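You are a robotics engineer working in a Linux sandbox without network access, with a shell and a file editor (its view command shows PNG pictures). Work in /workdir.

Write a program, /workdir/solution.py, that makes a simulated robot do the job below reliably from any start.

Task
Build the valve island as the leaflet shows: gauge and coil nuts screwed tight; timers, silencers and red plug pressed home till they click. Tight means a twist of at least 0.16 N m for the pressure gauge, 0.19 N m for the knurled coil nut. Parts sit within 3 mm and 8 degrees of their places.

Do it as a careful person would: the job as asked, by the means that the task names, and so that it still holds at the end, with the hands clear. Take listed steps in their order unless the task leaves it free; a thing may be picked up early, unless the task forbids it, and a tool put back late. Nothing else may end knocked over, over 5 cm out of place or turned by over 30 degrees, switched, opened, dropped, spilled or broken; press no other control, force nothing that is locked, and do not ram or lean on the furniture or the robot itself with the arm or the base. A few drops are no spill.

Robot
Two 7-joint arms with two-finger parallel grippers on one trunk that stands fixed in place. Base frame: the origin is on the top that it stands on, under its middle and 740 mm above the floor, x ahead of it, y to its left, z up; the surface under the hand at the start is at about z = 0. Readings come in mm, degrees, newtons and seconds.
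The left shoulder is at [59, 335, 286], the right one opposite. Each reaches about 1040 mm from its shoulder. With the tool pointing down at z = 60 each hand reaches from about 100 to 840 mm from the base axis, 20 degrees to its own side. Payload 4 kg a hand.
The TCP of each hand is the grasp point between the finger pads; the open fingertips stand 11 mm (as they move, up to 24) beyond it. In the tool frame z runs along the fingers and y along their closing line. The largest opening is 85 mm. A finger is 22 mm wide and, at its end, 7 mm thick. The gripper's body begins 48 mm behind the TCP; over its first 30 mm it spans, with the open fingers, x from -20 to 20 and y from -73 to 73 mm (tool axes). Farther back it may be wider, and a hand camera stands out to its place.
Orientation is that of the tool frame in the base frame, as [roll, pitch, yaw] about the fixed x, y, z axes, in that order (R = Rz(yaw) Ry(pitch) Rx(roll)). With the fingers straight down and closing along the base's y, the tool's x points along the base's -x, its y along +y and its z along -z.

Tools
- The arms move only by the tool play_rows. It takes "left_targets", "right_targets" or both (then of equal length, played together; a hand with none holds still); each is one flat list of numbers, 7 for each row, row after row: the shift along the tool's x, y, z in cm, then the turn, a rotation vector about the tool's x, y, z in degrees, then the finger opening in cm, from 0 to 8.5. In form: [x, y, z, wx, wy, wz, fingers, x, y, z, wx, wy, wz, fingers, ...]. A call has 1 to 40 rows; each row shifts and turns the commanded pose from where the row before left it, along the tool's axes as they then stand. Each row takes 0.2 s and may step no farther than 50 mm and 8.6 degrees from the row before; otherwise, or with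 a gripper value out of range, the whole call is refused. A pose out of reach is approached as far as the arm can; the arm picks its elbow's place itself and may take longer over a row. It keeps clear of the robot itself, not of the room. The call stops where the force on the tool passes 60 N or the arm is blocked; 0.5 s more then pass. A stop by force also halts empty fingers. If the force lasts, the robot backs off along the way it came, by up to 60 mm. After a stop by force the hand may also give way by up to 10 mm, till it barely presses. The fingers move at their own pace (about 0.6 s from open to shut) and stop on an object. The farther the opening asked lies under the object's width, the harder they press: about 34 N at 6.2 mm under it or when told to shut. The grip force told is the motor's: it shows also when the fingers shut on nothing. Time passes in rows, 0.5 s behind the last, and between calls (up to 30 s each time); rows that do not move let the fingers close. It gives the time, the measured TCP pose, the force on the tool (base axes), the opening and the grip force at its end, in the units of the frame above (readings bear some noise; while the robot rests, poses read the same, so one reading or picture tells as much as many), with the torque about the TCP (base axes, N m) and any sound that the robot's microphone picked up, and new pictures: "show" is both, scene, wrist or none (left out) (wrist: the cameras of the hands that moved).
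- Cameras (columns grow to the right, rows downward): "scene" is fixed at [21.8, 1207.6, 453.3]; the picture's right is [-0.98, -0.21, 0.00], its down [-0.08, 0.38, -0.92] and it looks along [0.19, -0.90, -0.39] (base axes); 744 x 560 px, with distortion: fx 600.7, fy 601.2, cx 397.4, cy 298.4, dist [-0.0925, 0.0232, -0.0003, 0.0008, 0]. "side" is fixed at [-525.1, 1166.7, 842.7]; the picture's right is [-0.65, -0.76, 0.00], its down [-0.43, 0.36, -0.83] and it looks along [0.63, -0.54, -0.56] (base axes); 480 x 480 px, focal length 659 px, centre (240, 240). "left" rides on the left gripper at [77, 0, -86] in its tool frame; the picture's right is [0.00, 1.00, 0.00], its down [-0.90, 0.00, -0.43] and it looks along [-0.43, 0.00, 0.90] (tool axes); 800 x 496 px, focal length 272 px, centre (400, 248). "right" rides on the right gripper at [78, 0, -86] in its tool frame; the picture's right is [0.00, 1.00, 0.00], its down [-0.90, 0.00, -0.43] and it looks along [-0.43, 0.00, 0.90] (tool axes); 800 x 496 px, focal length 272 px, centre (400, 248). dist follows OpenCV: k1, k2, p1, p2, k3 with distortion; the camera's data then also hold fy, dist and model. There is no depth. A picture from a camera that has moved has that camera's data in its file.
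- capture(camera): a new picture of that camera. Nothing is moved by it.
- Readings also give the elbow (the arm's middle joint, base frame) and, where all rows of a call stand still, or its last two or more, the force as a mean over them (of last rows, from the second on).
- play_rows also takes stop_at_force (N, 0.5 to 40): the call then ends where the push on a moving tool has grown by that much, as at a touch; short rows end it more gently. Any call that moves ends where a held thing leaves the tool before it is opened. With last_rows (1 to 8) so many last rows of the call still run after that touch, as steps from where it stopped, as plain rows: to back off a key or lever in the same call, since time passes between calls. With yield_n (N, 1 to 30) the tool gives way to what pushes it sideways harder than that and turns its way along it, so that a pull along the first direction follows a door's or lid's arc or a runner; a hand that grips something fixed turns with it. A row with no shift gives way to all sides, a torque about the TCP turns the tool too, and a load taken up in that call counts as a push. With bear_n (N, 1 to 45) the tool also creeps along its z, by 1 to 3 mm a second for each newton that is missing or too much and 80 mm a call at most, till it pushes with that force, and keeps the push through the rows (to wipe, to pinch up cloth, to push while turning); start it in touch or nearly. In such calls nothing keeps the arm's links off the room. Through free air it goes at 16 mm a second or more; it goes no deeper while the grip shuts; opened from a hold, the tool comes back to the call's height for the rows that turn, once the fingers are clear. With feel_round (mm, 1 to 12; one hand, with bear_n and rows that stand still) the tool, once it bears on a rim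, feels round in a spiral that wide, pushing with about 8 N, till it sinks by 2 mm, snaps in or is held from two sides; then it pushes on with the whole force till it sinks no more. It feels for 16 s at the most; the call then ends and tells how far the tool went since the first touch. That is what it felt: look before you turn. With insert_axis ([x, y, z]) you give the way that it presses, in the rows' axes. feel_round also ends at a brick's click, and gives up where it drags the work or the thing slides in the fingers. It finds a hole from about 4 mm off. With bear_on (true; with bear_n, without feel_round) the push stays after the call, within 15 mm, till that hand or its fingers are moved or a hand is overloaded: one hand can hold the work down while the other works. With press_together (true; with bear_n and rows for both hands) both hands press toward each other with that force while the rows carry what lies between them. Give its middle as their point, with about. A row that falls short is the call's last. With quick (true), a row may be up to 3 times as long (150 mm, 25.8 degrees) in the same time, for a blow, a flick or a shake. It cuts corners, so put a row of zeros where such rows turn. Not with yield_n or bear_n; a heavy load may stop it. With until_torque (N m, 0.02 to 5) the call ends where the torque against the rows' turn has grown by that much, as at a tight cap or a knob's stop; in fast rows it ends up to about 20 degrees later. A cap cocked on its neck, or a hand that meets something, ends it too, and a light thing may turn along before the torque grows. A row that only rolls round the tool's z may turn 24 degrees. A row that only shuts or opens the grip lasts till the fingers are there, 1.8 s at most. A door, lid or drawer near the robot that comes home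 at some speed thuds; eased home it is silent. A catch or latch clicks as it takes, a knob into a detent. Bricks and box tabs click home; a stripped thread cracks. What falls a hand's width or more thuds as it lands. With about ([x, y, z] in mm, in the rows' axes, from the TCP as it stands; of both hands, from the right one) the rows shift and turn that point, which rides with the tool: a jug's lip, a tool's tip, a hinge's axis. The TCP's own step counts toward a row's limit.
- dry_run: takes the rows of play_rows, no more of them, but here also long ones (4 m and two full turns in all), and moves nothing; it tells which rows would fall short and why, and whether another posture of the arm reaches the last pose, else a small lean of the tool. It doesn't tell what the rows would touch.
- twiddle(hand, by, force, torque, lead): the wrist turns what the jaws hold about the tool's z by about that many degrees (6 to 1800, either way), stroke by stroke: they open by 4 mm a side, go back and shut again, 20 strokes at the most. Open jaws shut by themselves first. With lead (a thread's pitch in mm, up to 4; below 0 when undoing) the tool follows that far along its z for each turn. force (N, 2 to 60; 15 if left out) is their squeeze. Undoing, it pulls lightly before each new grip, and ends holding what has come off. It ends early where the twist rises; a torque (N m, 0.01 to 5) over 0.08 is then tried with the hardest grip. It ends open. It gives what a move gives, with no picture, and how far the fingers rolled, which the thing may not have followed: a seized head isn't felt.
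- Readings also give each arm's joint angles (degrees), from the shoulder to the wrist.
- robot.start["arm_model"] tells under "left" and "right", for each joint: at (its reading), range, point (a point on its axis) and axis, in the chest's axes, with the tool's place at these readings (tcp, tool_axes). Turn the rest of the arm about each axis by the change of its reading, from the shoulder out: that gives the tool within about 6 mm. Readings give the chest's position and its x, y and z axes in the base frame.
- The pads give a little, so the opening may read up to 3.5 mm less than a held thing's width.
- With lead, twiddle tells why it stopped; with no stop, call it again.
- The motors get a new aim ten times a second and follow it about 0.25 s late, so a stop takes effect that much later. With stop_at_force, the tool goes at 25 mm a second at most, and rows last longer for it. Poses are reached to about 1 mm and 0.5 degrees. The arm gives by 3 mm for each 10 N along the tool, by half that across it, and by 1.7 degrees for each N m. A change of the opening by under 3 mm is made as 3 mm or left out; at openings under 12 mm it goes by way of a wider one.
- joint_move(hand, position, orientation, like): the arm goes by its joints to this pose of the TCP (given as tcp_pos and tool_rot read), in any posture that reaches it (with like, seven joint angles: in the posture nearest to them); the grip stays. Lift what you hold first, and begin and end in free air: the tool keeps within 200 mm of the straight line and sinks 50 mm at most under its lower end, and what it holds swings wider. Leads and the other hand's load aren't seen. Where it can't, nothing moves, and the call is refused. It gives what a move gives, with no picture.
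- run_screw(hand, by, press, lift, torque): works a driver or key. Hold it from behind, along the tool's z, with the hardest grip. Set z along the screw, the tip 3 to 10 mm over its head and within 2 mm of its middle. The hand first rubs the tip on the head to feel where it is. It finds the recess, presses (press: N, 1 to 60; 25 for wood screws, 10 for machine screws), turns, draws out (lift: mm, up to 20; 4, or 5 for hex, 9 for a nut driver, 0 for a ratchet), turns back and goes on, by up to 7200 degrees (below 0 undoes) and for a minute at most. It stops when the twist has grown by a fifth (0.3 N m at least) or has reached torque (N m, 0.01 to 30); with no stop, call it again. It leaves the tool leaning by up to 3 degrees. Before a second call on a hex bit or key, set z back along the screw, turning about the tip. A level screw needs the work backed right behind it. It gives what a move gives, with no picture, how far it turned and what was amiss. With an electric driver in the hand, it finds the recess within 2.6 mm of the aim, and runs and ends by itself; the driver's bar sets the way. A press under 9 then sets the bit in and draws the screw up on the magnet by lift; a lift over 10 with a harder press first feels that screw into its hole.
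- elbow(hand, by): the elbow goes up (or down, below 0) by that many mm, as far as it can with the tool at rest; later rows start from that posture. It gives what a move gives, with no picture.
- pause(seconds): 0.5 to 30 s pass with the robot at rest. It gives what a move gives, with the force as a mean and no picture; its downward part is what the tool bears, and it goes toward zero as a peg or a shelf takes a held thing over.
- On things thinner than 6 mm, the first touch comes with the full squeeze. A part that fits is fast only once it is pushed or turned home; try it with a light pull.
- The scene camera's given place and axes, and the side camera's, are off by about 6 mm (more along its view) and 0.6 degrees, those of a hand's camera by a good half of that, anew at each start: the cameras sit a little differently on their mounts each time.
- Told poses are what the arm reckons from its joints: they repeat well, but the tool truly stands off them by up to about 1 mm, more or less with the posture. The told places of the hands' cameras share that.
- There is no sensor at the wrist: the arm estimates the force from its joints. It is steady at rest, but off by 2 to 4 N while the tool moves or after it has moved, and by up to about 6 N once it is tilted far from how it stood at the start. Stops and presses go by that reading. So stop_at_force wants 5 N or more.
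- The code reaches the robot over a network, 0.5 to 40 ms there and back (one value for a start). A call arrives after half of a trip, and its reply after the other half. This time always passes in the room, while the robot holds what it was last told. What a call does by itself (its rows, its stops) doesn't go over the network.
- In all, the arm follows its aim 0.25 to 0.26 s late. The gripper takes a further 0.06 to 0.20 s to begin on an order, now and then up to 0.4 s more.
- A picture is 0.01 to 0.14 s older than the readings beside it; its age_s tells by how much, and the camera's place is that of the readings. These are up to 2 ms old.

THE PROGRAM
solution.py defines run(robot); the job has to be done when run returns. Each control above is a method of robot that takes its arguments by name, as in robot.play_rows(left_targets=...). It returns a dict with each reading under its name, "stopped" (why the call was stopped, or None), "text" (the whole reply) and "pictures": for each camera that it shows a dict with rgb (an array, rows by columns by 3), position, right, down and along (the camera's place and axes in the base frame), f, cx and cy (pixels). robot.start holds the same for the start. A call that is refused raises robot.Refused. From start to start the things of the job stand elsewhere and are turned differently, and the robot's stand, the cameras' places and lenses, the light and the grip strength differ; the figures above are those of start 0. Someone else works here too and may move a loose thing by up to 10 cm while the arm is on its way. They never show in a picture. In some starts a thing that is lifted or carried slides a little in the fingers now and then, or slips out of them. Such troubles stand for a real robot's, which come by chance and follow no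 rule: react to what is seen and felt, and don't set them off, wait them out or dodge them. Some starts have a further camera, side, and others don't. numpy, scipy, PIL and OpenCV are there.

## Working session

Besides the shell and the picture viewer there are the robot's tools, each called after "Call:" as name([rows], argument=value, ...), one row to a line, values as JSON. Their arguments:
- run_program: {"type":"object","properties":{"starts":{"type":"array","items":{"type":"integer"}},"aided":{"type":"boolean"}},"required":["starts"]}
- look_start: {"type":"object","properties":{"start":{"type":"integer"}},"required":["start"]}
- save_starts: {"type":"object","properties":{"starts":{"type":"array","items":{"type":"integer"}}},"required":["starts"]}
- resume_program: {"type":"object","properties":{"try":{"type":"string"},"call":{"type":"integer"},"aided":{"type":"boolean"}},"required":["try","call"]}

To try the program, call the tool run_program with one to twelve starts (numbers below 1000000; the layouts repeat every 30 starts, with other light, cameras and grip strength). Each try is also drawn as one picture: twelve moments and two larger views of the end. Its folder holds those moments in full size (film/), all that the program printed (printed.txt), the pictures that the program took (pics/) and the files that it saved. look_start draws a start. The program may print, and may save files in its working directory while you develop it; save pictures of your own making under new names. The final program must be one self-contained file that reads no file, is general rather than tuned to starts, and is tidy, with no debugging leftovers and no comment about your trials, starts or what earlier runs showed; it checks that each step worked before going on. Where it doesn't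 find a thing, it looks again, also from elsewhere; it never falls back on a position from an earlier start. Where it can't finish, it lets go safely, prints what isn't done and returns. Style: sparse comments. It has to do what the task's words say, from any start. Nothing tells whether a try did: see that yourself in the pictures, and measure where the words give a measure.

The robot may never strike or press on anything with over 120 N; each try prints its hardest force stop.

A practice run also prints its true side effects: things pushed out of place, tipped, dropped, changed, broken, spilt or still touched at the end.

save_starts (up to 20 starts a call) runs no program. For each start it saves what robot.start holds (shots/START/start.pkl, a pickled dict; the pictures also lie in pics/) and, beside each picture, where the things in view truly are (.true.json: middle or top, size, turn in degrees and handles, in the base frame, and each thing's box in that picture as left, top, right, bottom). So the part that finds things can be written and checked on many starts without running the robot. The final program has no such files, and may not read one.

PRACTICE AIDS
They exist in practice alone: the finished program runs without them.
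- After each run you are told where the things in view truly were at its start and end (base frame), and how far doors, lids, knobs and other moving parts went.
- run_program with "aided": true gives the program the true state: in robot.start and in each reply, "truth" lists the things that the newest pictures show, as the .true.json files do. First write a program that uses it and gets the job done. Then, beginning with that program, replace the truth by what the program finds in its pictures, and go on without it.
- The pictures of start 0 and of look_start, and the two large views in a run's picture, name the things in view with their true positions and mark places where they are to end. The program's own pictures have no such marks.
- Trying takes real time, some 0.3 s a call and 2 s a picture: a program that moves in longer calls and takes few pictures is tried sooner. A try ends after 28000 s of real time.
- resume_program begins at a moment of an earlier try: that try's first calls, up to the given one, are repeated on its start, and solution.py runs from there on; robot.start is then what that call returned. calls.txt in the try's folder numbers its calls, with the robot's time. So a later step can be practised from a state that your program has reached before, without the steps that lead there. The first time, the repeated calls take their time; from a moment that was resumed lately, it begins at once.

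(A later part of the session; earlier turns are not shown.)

```bash
cd /workdir && ls && wc -l src/* && cat build.py
```

```text
build.py
exp1.py
exp2.py
exp3.py
exp4.py
exp5.py
exp6.py
exp7.py
exp8.py
lib0.py
lib1.py
lib2.py
lib_fit.py
m.png
pics
runs
shots
solution.py
src
start0
w
   94 src/10_geom.py
  190 src/20_body.py
  115 src/30_parts.py
  268 src/40_vision.py
  199 src/50_arm.py
  157 src/60_plan.py
  500 src/70_job.py
 1523 total
import sys,glob,re
src=''.join(open(f).read() for f in sorted(glob.glob('/workdir/src/*.py')))
if sys.argv[1]=='final':
    src=''.join(l for l in src.splitlines(True) if not l.lstrip().startswith('note('))
else:
    src+=open('/workdir/w/devtail.py').read()
    for extra in sys.argv[2:]: src+='\n'+(open(extra).read() if extra.endswith('.py') else extra)+'\n'
compile(src,'solution.py','exec');open('/workdir/solution.py','w').write(src);print(len(src.splitlines()),'lines')
```

```bash
cd /workdir && cat src/10_geom* src/20_body* src/30_parts*
```

```text
"""Builds the valve island: gauge, coils, coil nuts, timers, silencers and plug, in the leaflet's order.

Everything is found with the hand cameras by fitting simple models to the pictures. Lengths are in mm,
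angles in degrees, and poses are 4 x 4 matrices.
"""
from collections import namedtuple
from contextlib import suppress
from functools import cached_property, lru_cache, partial
from itertools import product

import cv2
import numpy as np
from scipy import ndimage
from scipy.spatial.transform import Rotation

X, Y, Z = np.eye(3)
DOWN = np.diag([-1.0, 1.0, -1.0])


class Setback(Exception):
    """A step didn't work out, but another go at it may."""


# ---------------------------------------------------------------- geometry

def rot(axis, degrees):
    vectors = np.multiply.outer(degrees, axis)
    return Rotation.from_rotvec(vectors.reshape(-1, 3), degrees=True).as_matrix().reshape(vectors.shape + (3,))


def rotvec(R):
    return Rotation.from_matrix(R).as_rotvec(degrees=True)


def length(v):
    return np.linalg.norm(v, axis=-1)


def unit(v):
    return v / np.maximum(length(v), 1e-9)[..., None]


def ramp(value, zero, one):
    return np.clip((value - zero) / (one - zero), 0, 1)


def frame(R=None, p=(0, 0, 0)):
    R = np.eye(3) if R is None else np.asarray(R, float)
    p = np.asarray(p, float)
    T = np.zeros(np.broadcast_shapes(R.shape[:-2], p.shape[:-1]) + (4, 4))
    T[..., :3, :3], T[..., :3, 3], T[..., 3, 3] = R, p, 1
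    return T


def inv(T):
    Rt = np.swapaxes(T[..., :3, :3], -1, -2)
    return frame(Rt, -np.einsum("...ij,...j->...i", Rt, T[..., :3, 3]))


def apply(T, points):
    return np.asarray(points, float) @ T[:3, :3].T + T[:3, 3]


def shifted(T, d):
    return frame(T[..., :3, :3], T[..., :3, 3] + d)


def turned(T, axis, degrees, about):
    R = rot(axis, degrees)
    return frame(R, about - R @ about) @ T


def apart(A, B):
    """Distance and angle between poses."""
    cosine = (np.sum(A[..., :3, :3] * B[..., :3, :3], (-1, -2)) - 1) / 2
    return length(A[..., :3, 3] - B[..., :3, 3]), np.degrees(np.arccos(np.clip(cosine, -1, 1)))


def leans_alike(A, B):
    """Whether poses differ only by a turn about the vertical."""
    return length(A[..., 2, :3] - B[..., 2, :3]) < 0.08


def line(A, B, step=45.0):
    """Poses from A (left out) to B along a straight line."""
    w = rotvec(A[:3, :3].T @ B[:3, :3])
    d = B[:3, 3] - A[:3, 3]
    n = int(max(1, np.ceil(length(d) / step), np.ceil(length(w) / 8)))
    s = np.arange(1, n + 1) / n
    return list(frame(A[:3, :3] @ rot(w, s), A[:3, 3] + np.outer(s, d)))


def grid(*axes):
    return np.array(list(product(*axes)), float)


# ---------------------------------------------------------------- shapes

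SIDES = np.column_stack([np.cos(np.arange(24) * np.pi / 12), np.sin(np.arange(24) * np.pi / 12)])
FACES = np.vstack([np.column_stack([SIDES, np.zeros(24)]), Z, -Z])
CONTRAST = {"black": (-1, -1, -1), "white": (1, 1, 1), "metal": (0, 0, 0), "yellow": (1, 1, -2),
            "bronze": (1, 0, -1), "red": (2, -1, -1), "blue": (-1, 0, 1), "green": (-2, 0, 1)}
COLOURS = list(CONTRAST)
PLAIN = [COLOURS.index(colour) for colour in ("white", "metal", "blue", "green")]


def block(x0, x1, y0, y1, z0, z1, colour=None, corner=0.0):
    return ((x0 + x1) / 2, (y0 + y1) / 2, abs(x1 - x0) / 2, abs(y1 - y0) / 2, corner, z0, z1), colour


def rod(radius, z0, z1, colour=None, x=0.0, y=0.0):
    return (x, y, radius, radius, radius, z0, z1), colour


def lifted(points, z):
    return np.column_stack([points, np.broadcast_to(z, len(points))])


def outline(solid, spacing, corners=True):
    """Points, outward normals and lengths round a solid's cross-section."""
    x, y, a, b, r = solid[:5]
    points, normals, lengths = [], [], []
    for k, (sx, sy) in enumerate([(1, 1), (-1, 1), (-1, -1), (1, -1)]):
        centre = np.array([x + sx * (a - r), y + sy * (b - r)])
        if r > 0 and (corners or r > 0.9 * min(a, b)):
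            n = max(2, round(r * np.pi / 2 / spacing))
            t = (k + (np.arange(n) + 0.5) / n) * np.pi / 2
            normals.append(np.column_stack([np.cos(t), np.sin(t)]))
            points.append(centre + r * normals[-1])
            lengths.append(np.full(n, r * np.pi / 2 / n))
        side = 2 * ((b if k % 2 else a) - r)
        if side > 0.1:
            n = max(1, round(side / spacing))
            out, way = SIDES[(6 * k + 6) % 24], SIDES[(6 * k + 12) % 24]
            points.append(centre + r * out + np.outer((np.arange(n) + 0.5) / n * side, way))
            normals.append(np.tile(out, (n, 1)))
            lengths.append(np.full(n, side / n))
    return np.vstack(points), np.vstack(normals), np.concatenate(lengths)


class Body:
    """Upright prisms with rounded corners; one of no thickness is a mark on a face."""

    def __init__(self, *pieces):
        self.solids = np.array([piece[0] for piece in pieces], float)
        self.colours = [piece[1] for piece in pieces]
        self.thick = self.solids[:, 6] > self.solids[:, 5]
        s = self.bulk = self.solids[self.thick]
        rims = s[:, None, :2] + np.sign(SIDES + 1e-6) * (s[:, None, 2:4] - s[:, None, 4:5]) + s[:, None, 4:5] * SIDES
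        self.corners = np.array([np.vstack([lifted(rim, z0), lifted(rim, z1)]) for rim, (z0, z1) in zip(rims, s[:, 5:])])
        self.planes = (self.corners @ FACES.T).max(1)
        self.centres = np.column_stack([s[:, :2], s[:, 5:].mean(1)])
        self.radii = length(self.corners - self.centres[:, None]).max(1)
        self.middle = (self.corners.min((0, 1)) + self.corners.max((0, 1))) / 2
        self.radius = length(self.corners - self.middle).max()

    def extent(self, direction):
        return (self.corners @ direction).max()

    def distance(self, points):
        """How far points lie outside; below 0 inside."""
        return ((points @ FACES.T)[:, None] - self.planes).max(-1).min(-1)

    def hides(self, points, eye, grow=-0.4):
        way, centres = points - eye, self.centres - eye
        far = length(way)[:, None]
        along = way @ centres.T / far
        closest = np.clip(along, 0, far)
        i, j = np.nonzero(length(centres) ** 2 - closest * (2 * along - closest) < (self.radii + 2 * abs(grow)) ** 2)
        rate = way[i] @ FACES.T + 1e-9
        t = (self.planes[j] + grow - FACES @ eye) / rate
        hidden = np.zeros(len(points), bool)
        hidden[i[np.where(rate < 0, t, 0).max(-1) < np.where(rate > 0, t, 1).min(-1).clip(max=1)]] = True
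        return hidden

    @cached_property
    def spacing(self):
        return max(1.5, self.radius / 40)

    @cached_property
    def rims(self):
        rims = []
        for solid, colour, thick in zip(self.solids, self.colours, self.thick):
            p, n, _ = outline(solid, self.spacing, corners=False)
            for z, up in (((solid[5], -1), (solid[6], 1)) if thick else ((solid[6], 0),)) if colour else ():
                rims.append(np.hstack([lifted(p, z), lifted(n[:, ::-1] * [-1, 1], 0), -lifted(n, up),
                                       np.tile(CONTRAST[colour], (len(p), 1))]))
        return np.vstack(rims)

    def edges(self, eye):
        """The edges that show from eye: points, tangents, ways inward and colour contrasts."""
        rims = self.rims.copy()
        facing = (rims[:, :3] - eye) * rims[:, 6:9]
        rims[(facing[:, 0] + facing[:, 1] > 0) & (facing[:, 2] > 0), 9:] = 0
        found = [rims]
        for (x, y, a, b, r, z0, z1), colour in zip(self.solids, self.colours):
            n = int((z1 - z0) / self.spacing)
            for side in (-1, 1) if n and colour else ():
                p = np.array([x, y])
                for _ in range(2):
                    out = side * unit((eye[:2] - p)[::-1] * [-1, 1])
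                    p = [x, y] + np.sign(out) * [a - r, b - r] + r * out
                rows = np.tile([*p, 0, *Z, *-out, 0, *CONTRAST[colour]], (n, 1))
                rows[:, 2] = z0 + (np.arange(n) + 0.5) / n * (z1 - z0)
                found.append(rows)
        found = np.vstack(found)
        return np.split(found[~self.hides(found[:, :3], eye)], 4, axis=1)

    @lru_cache(maxsize=64)
    def skin(self, spacing):
        """Points on the surface with their normals, areas and colour numbers."""
        rows = []
        for solid, colour in zip(self.solids[self.thick], np.array(self.colours, object)[self.thick]):
            x, y, a, b, r, z0, z1 = solid
            p, n, lengths = outline(solid, spacing)
            nx, ny, nz = (max(2, round(v / spacing)) for v in (2 * a, 2 * b, z1 - z0))
            own = [np.column_stack([lifted(p, z0 + (k + 0.5) / nz * (z1 - z0)), lifted(n, 0), lengths * (z1 - z0) / nz])
                   for k in range(nz)]
            face = ((grid(range(nx), range(ny)) + 0.5) / [nx, ny] * 2 - 1) * [a, b]
            face = face[length(np.maximum(abs(face) - [a - r, b - r], 0)) <= r] + [x, y]
            area = (4 * a * b - (4 - np.pi) * r * r) / len(face)
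            own += [np.hstack([lifted(face, z), np.tile([0, 0, s, area], (len(face), 1))]) for z, s in ((z0, -1), (z1, 1))]
            rows.append(lifted(np.vstack(own), COLOURS.index(colour or "metal")))
        rows = np.vstack(rows)
        for (x, y, a, b, r, z0, z1), colour in zip(self.solids, self.colours):
            if z0 == z1 and min(a, b) > spacing / 2:
                inside = length(np.maximum(abs(rows[:, :2] - [x, y]) - [a - r, b - r], 0)) <= r
                rows[inside & (abs(rows[:, 2] - z0) < 0.01), 7] = COLOURS.index(colour)
        rows = rows[self.distance(rows[:, :3] + 0.2 * rows[:, 3:6]) > 0]
        return rows[:, :3], rows[:, 3:6], rows[:, 6], rows[:, 7].astype(int)

    @cached_property
    def cloud(self):
        """Points all over the body, closer together on its small pieces."""
        points = []
        for solid, corners, radius in zip(self.bulk, self.corners, self.radii):
            spacing = np.clip(radius / 3, 5, 22)
            rim = np.vstack([outline(solid, spacing)[0], corners[1:24:6, :2]])
            points += [lifted(rim, z) for z in np.linspace(*solid[5:], 2 + int((solid[6] - solid[5]) / spacing))]
        points = np.vstack(points)
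        return points[self.distance(points) > -0.5]


def fingertip(opening):
    """How far the fingertips stand beyond the TCP."""
    return np.sqrt(57.5 ** 2 - (opening / 2 - 5.7) ** 2) - 32.2


def fingers(opening, t):
    h, pieces = opening / 2 + 0.4, [block(-24, 24, -38, 38, -100, -56)]
    for s in (-1, 1):
        pieces += [block(-11, 11, s * h, s * (h + 6.5), t - 37.5, t),
                   block(-8, 8, s * (h + 6), s * (h + 12), t - 40, t - 7),
                   block(-14, 14, s * (h + 1), s * (h + 15), t - 52, t - 35),
                   block(-14, 14, s * (h + 10), s * (h + 32), t - 62, t - 44),
                   block(-19.5, 19.5, s * (h / 2 + 5), s * (h + 14), t - 66, t - 42),
                   block(-19.5, 19.5, s * 7, s * (h / 2 + 48), -95, t - 62)]
    return pieces


@lru_cache(maxsize=None)
def gripper(opening):
    """What the hand's camera sees of the hand."""
    return Body(*fingers(opening, fingertip(opening)))


@lru_cache(maxsize=None)
def hand(opening, width):
    """The room that hand, camera and wrist take while the fingers go from an opening to a width."""
    return Body(*fingers(opening, fingertip(width)), rod(39, -150, -94), rod(48, -360, -135), block(-58, -35, -22, 22, -118, -78),
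                block(0, 76, -48, 48, -175, -135), block(35, 70, -9, 9, -126, -96), block(62, 102, -17, 17, -117, -77))


class Thing:
    def __init__(self, body, pose, kind=None):
        self.body, self.pose, self.kind = body, pose, kind

    @property
    def middle(self):
        return apply(self.pose, self.body.middle)

    def hides(self, points, eye, grow=-0.4):
        back = inv(self.pose)
        return self.body.hides(apply(back, points), apply(back, eye), grow)


# ---------------------------------------------------------------- the station and its parts

TOP = 32.0
STEMS = (-56, 0, 56)
RINGS = np.array([[-43, -73, 33.3], [-43, 73, 33.3], [-43, 30, 33.3]])
MANIFOLD = Body(
    block(-62.5, 62.5, -95, 95, 0, TOP, "metal", 3), block(-11, 11, -116, 116, 0, 3),
    *[rod(4.5, 3, 7.5, None, 0, y) for y in (-106, 106)],
    *[rod(r, z, z, colour, x, y) for (x, y, z), ring, hole in zip(RINGS, (8, 8, 7), (3.7, 3.7, 2.8))
      for r, colour in ((ring, "blue"), (hole, "black"))],
    rod(9.1, 33.7, 33.7, "metal", -43, -20), rod(5.4, 33.7, 33.7, "black", -43, -20),
    *[rod(r, z0, z1, "metal", x, y) for y in STEMS for r, z0, z1, x in ((6, TOP, 68, 42), (3.9, 68, 77.3, 42), (2.5, TOP, 38.5, 10))])
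RACK = Body(block(-68, 148, 158, 202, 0, 21))
# What to keep off, seen from the manifold: the leaflets, the wall and the kit beyond the tape.
SURROUNDINGS = Body(
    *[block(238 + x, 900, y - 228, y + 228, 0, 10 + 1.38 * x) for x in range(0, 196, 7) for y in (0, -605)],
    block(470, 900, -1500, 900, 0, 1500), block(50, 150, -420, -300, 0, 18), block(-62, 24, -420, -334, 0, 66),
    block(116, 148, -420, -362, 0, 46), block(-130, 200, -900, -415, 0, 150))
BENCH = (-340, 250), (-298, 250)
COLUMNS = np.array([[60, -330], [60, 330]])
TRUNK = Body(rod(51, 0, 45), block(-130, 77, -28, 28, 68, 88, None, 8), block(-400, 20, -22, 22, 88, 1500, None, 20),
             *[rod(50, 0, 1500, None, x, y) for x, y in COLUMNS])


def lay(down):
    """The rotation that makes a part's direction point down."""
    axis = np.cross(down, -Z)
    return rot(unit(axis) if length(axis) > 1e-6 else Y, np.degrees(np.arccos(-unit(down)[2])))


class Kind:
    """A sort of part, drawn as it stands when fitted.

    seats: its places on the manifold. entry: how far above its seat it meets what takes it.
    lead: how much of that way it sinks under a light touch. short: how much of it the fingers can't follow.
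    thread: pitch and degrees of turn, if it is screwed. clicks: it is a push fit.
    spins: turns about z that change nothing. downs: the sides it may rest on; it is put down on the first two.
    grips: closing axis, middle and width; only the first suits the seat. floor: the lowest the fingers may be.
    patches: colours it is spotted by, each with its height, a radius where it shows and one where it doesn't.
    """

    def __init__(self, name, body, seats, entry, lead, spins, downs, grips, floor, patches, thread=None, clicks=False, short=0):
        self.name, self.body, self.seats = name, body, frame(p=seats)
        self.entry, self.lead, self.floor, self.thread, self.clicks, self.patches = entry, lead, floor, thread, clicks, patches
        self.short = short
        self.round, self.twins = spins > 2, frame(rot(Z, np.arange(spins) * 360 / spins))
        self.rests = np.array([frame(lay(down), body.extent(unit(down)) * Z) for down in downs])
        limits = [(unit(down), body.extent(unit(down)) - 2) for down in downs if length(down) == 1]
        found = [(self.grasp(closing * sign, middle, width, tilt, limits), width, i == 0)
                 for i, (closing, middle, width) in enumerate(grips)
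                 for sign in ((1,) if spins > 1 and closing[2] == 0 else (1, -1)) for tilt in range(-180, 180, 15)]
        self.grasps, self.widths, self.fitting = (np.array(column) for column in zip(*[f for f in found if f[0] is not None]))

    def grasp(self, closing, middle, width, tilt, limits):
        """The tool's pose in the part, with the pads drawn back from whatever the part may stand on."""
        along = rot(closing, tilt) @ (X if closing[2] else -Z)
        across = np.cross(closing, along)
        end = middle + 10 * along
        for down, limit in [(-Z, -self.floor)] + [(s * d, v) for d, v in limits for s in ((1, -1) if d[0] and self.round else (1,))]:
            if down @ along > 0.2 and abs(down @ closing) < 0.5:
                end = end - down * max(0, down @ end + 11 * abs(down @ across) - limit)
        if min((end - middle) @ along, 11 - abs((end - middle) @ across)) > 0.5:
            return frame(np.column_stack([across, closing, along]), end - fingertip(width) * along)

    def resting(self, poses):
        """The number of the rest that each pose is nearest to."""
        up = poses[..., 2, :3]
        if self.round:
            up = length(up[..., :2])[..., None] * X + up * Z
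        return (up @ self.rests[:, 2, :3].T).argmax(-1)

    def lies(self, rests, step):
        """The ways it may rest, with its middle over the origin."""
        poses = []
        for rest in rests:
            upright = abs(rest[2, 2]) > 0.99
            rest = shifted(rest, -apply(rest, self.body.middle) * [1, 1, 0])
            poses += list(frame(rot(Z, np.arange(0, 360 / len(self.twins) if upright else 360, max(step, 15)))) @ rest)
        return np.array(poses)


GAUGE = Kind(
    "pressure gauge",
    Body(rod(5, 0, 8, "bronze"), rod(7.5, 8, 17.5, "bronze"), rod(20, 17.5, 36.5, "black"), rod(18.2, 36.5, 36.5, "white")),
    seats=[(-43, -20, 26.5)], entry=7.2, lead=2.5, spins=24, downs=[-Z, -X, Z, -0.9 * X - 0.79 * Z],
    grips=[(Y, 27.5 * Z, 40)], floor=12, patches=[("black", 36, 19.5, 14), ("black", 22, 12, 36)], thread=(1.0, 1050))
COIL = Kind(
    "coil",
    Body(block(-15, 15, -15, 15, 0, 36, "black", 2.5), block(-47, -15, -15, 15, 0, 19.5, "black", 2.5),
         block(-35.7, -28.3, -6, 6, 19.5, 27.5, "white", 0.5), rod(6.2, 36, 36, "black")),
    seats=[(42, y, TOP) for y in STEMS], entry=45.3, lead=43, spins=1, downs=[-Z, X, Y, -Y, -X, Z, Z - 0.42 * X],
    grips=[(Y, 18 * Z - 6 * X, 30), (X, 12 * Z, 62), (Z, 18 * Z, 36)], floor=2, patches=[("black", 14, 8, 46)])
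NUT = Kind(
    "coil nut",
    Body(rod(7.5, 0, 4.5, "metal"), rod(12, 4.5, 14, "metal"), rod(4.5, 14, 14, "black"), rod(4.5, 0, 0, "black")),
    seats=[(42, y, 68) for y in STEMS], entry=9.3, lead=0.8, spins=24, downs=[-Z, -X, Z],
    grips=[(Y, 9.5 * Z, 25)], floor=2.5, patches=[("black", 13.5, 1.5, 9)], thread=(1.2, 2200))
TIMER = Kind(
    "timer",
    Body(block(-13.5, 13.5, -13.5, 13.5, 0, 30.3, "yellow", 2.5), rod(5.3, 30.3, 30.3, "black"),
         block(-4.6, 4.6, -0.9, 0.9, 30.3, 30.3, "white"), *[rod(1.3, 30.3, 30.3, "green", 0, y) for y in (-9, 9)],
         block(-4.3, 4.3, -6.3, 6.3, 0, 0, "black")),
    seats=[(10, y, 52) for y in STEMS], entry=7.5, lead=-1.5, spins=2, downs=[-Z, X, Y, Z],
    grips=[(Y, 16 * Z, 27), (X, 16 * Z, 27), (Z, 15 * Z, 30)], floor=2, patches=[("yellow", 15, 8, 27)], clicks=True)
SILENCER = Kind(
    "silencer", Body(rod(3.75, 0, 14, "black"), rod(7.8, 14, 19.7, "black"), rod(7.5, 19.7, 48.7, "bronze")),
    seats=RINGS[:2] - 12 * Z, entry=12, lead=5, spins=24, downs=[-X],
    grips=[(Y, 35 * Z, 15.4)], floor=15, patches=[("bronze", 8, 3, 19)], clicks=True)
PLUG = Kind(
    "red plug", Body(rod(2.8, 0, 14, "black"), rod(6.5, 14, 31.7, "red")),
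    seats=RINGS[2:] - 12 * Z, entry=12, lead=4, spins=24, downs=[-X],
    grips=[(Y, 28.5 * Z, 13.4)], floor=12.5, patches=[("red", 7, 2.5, 15)], clicks=True, short=5)
ORDER = GAUGE, COIL, NUT, TIMER, SILENCER, PLUG
```

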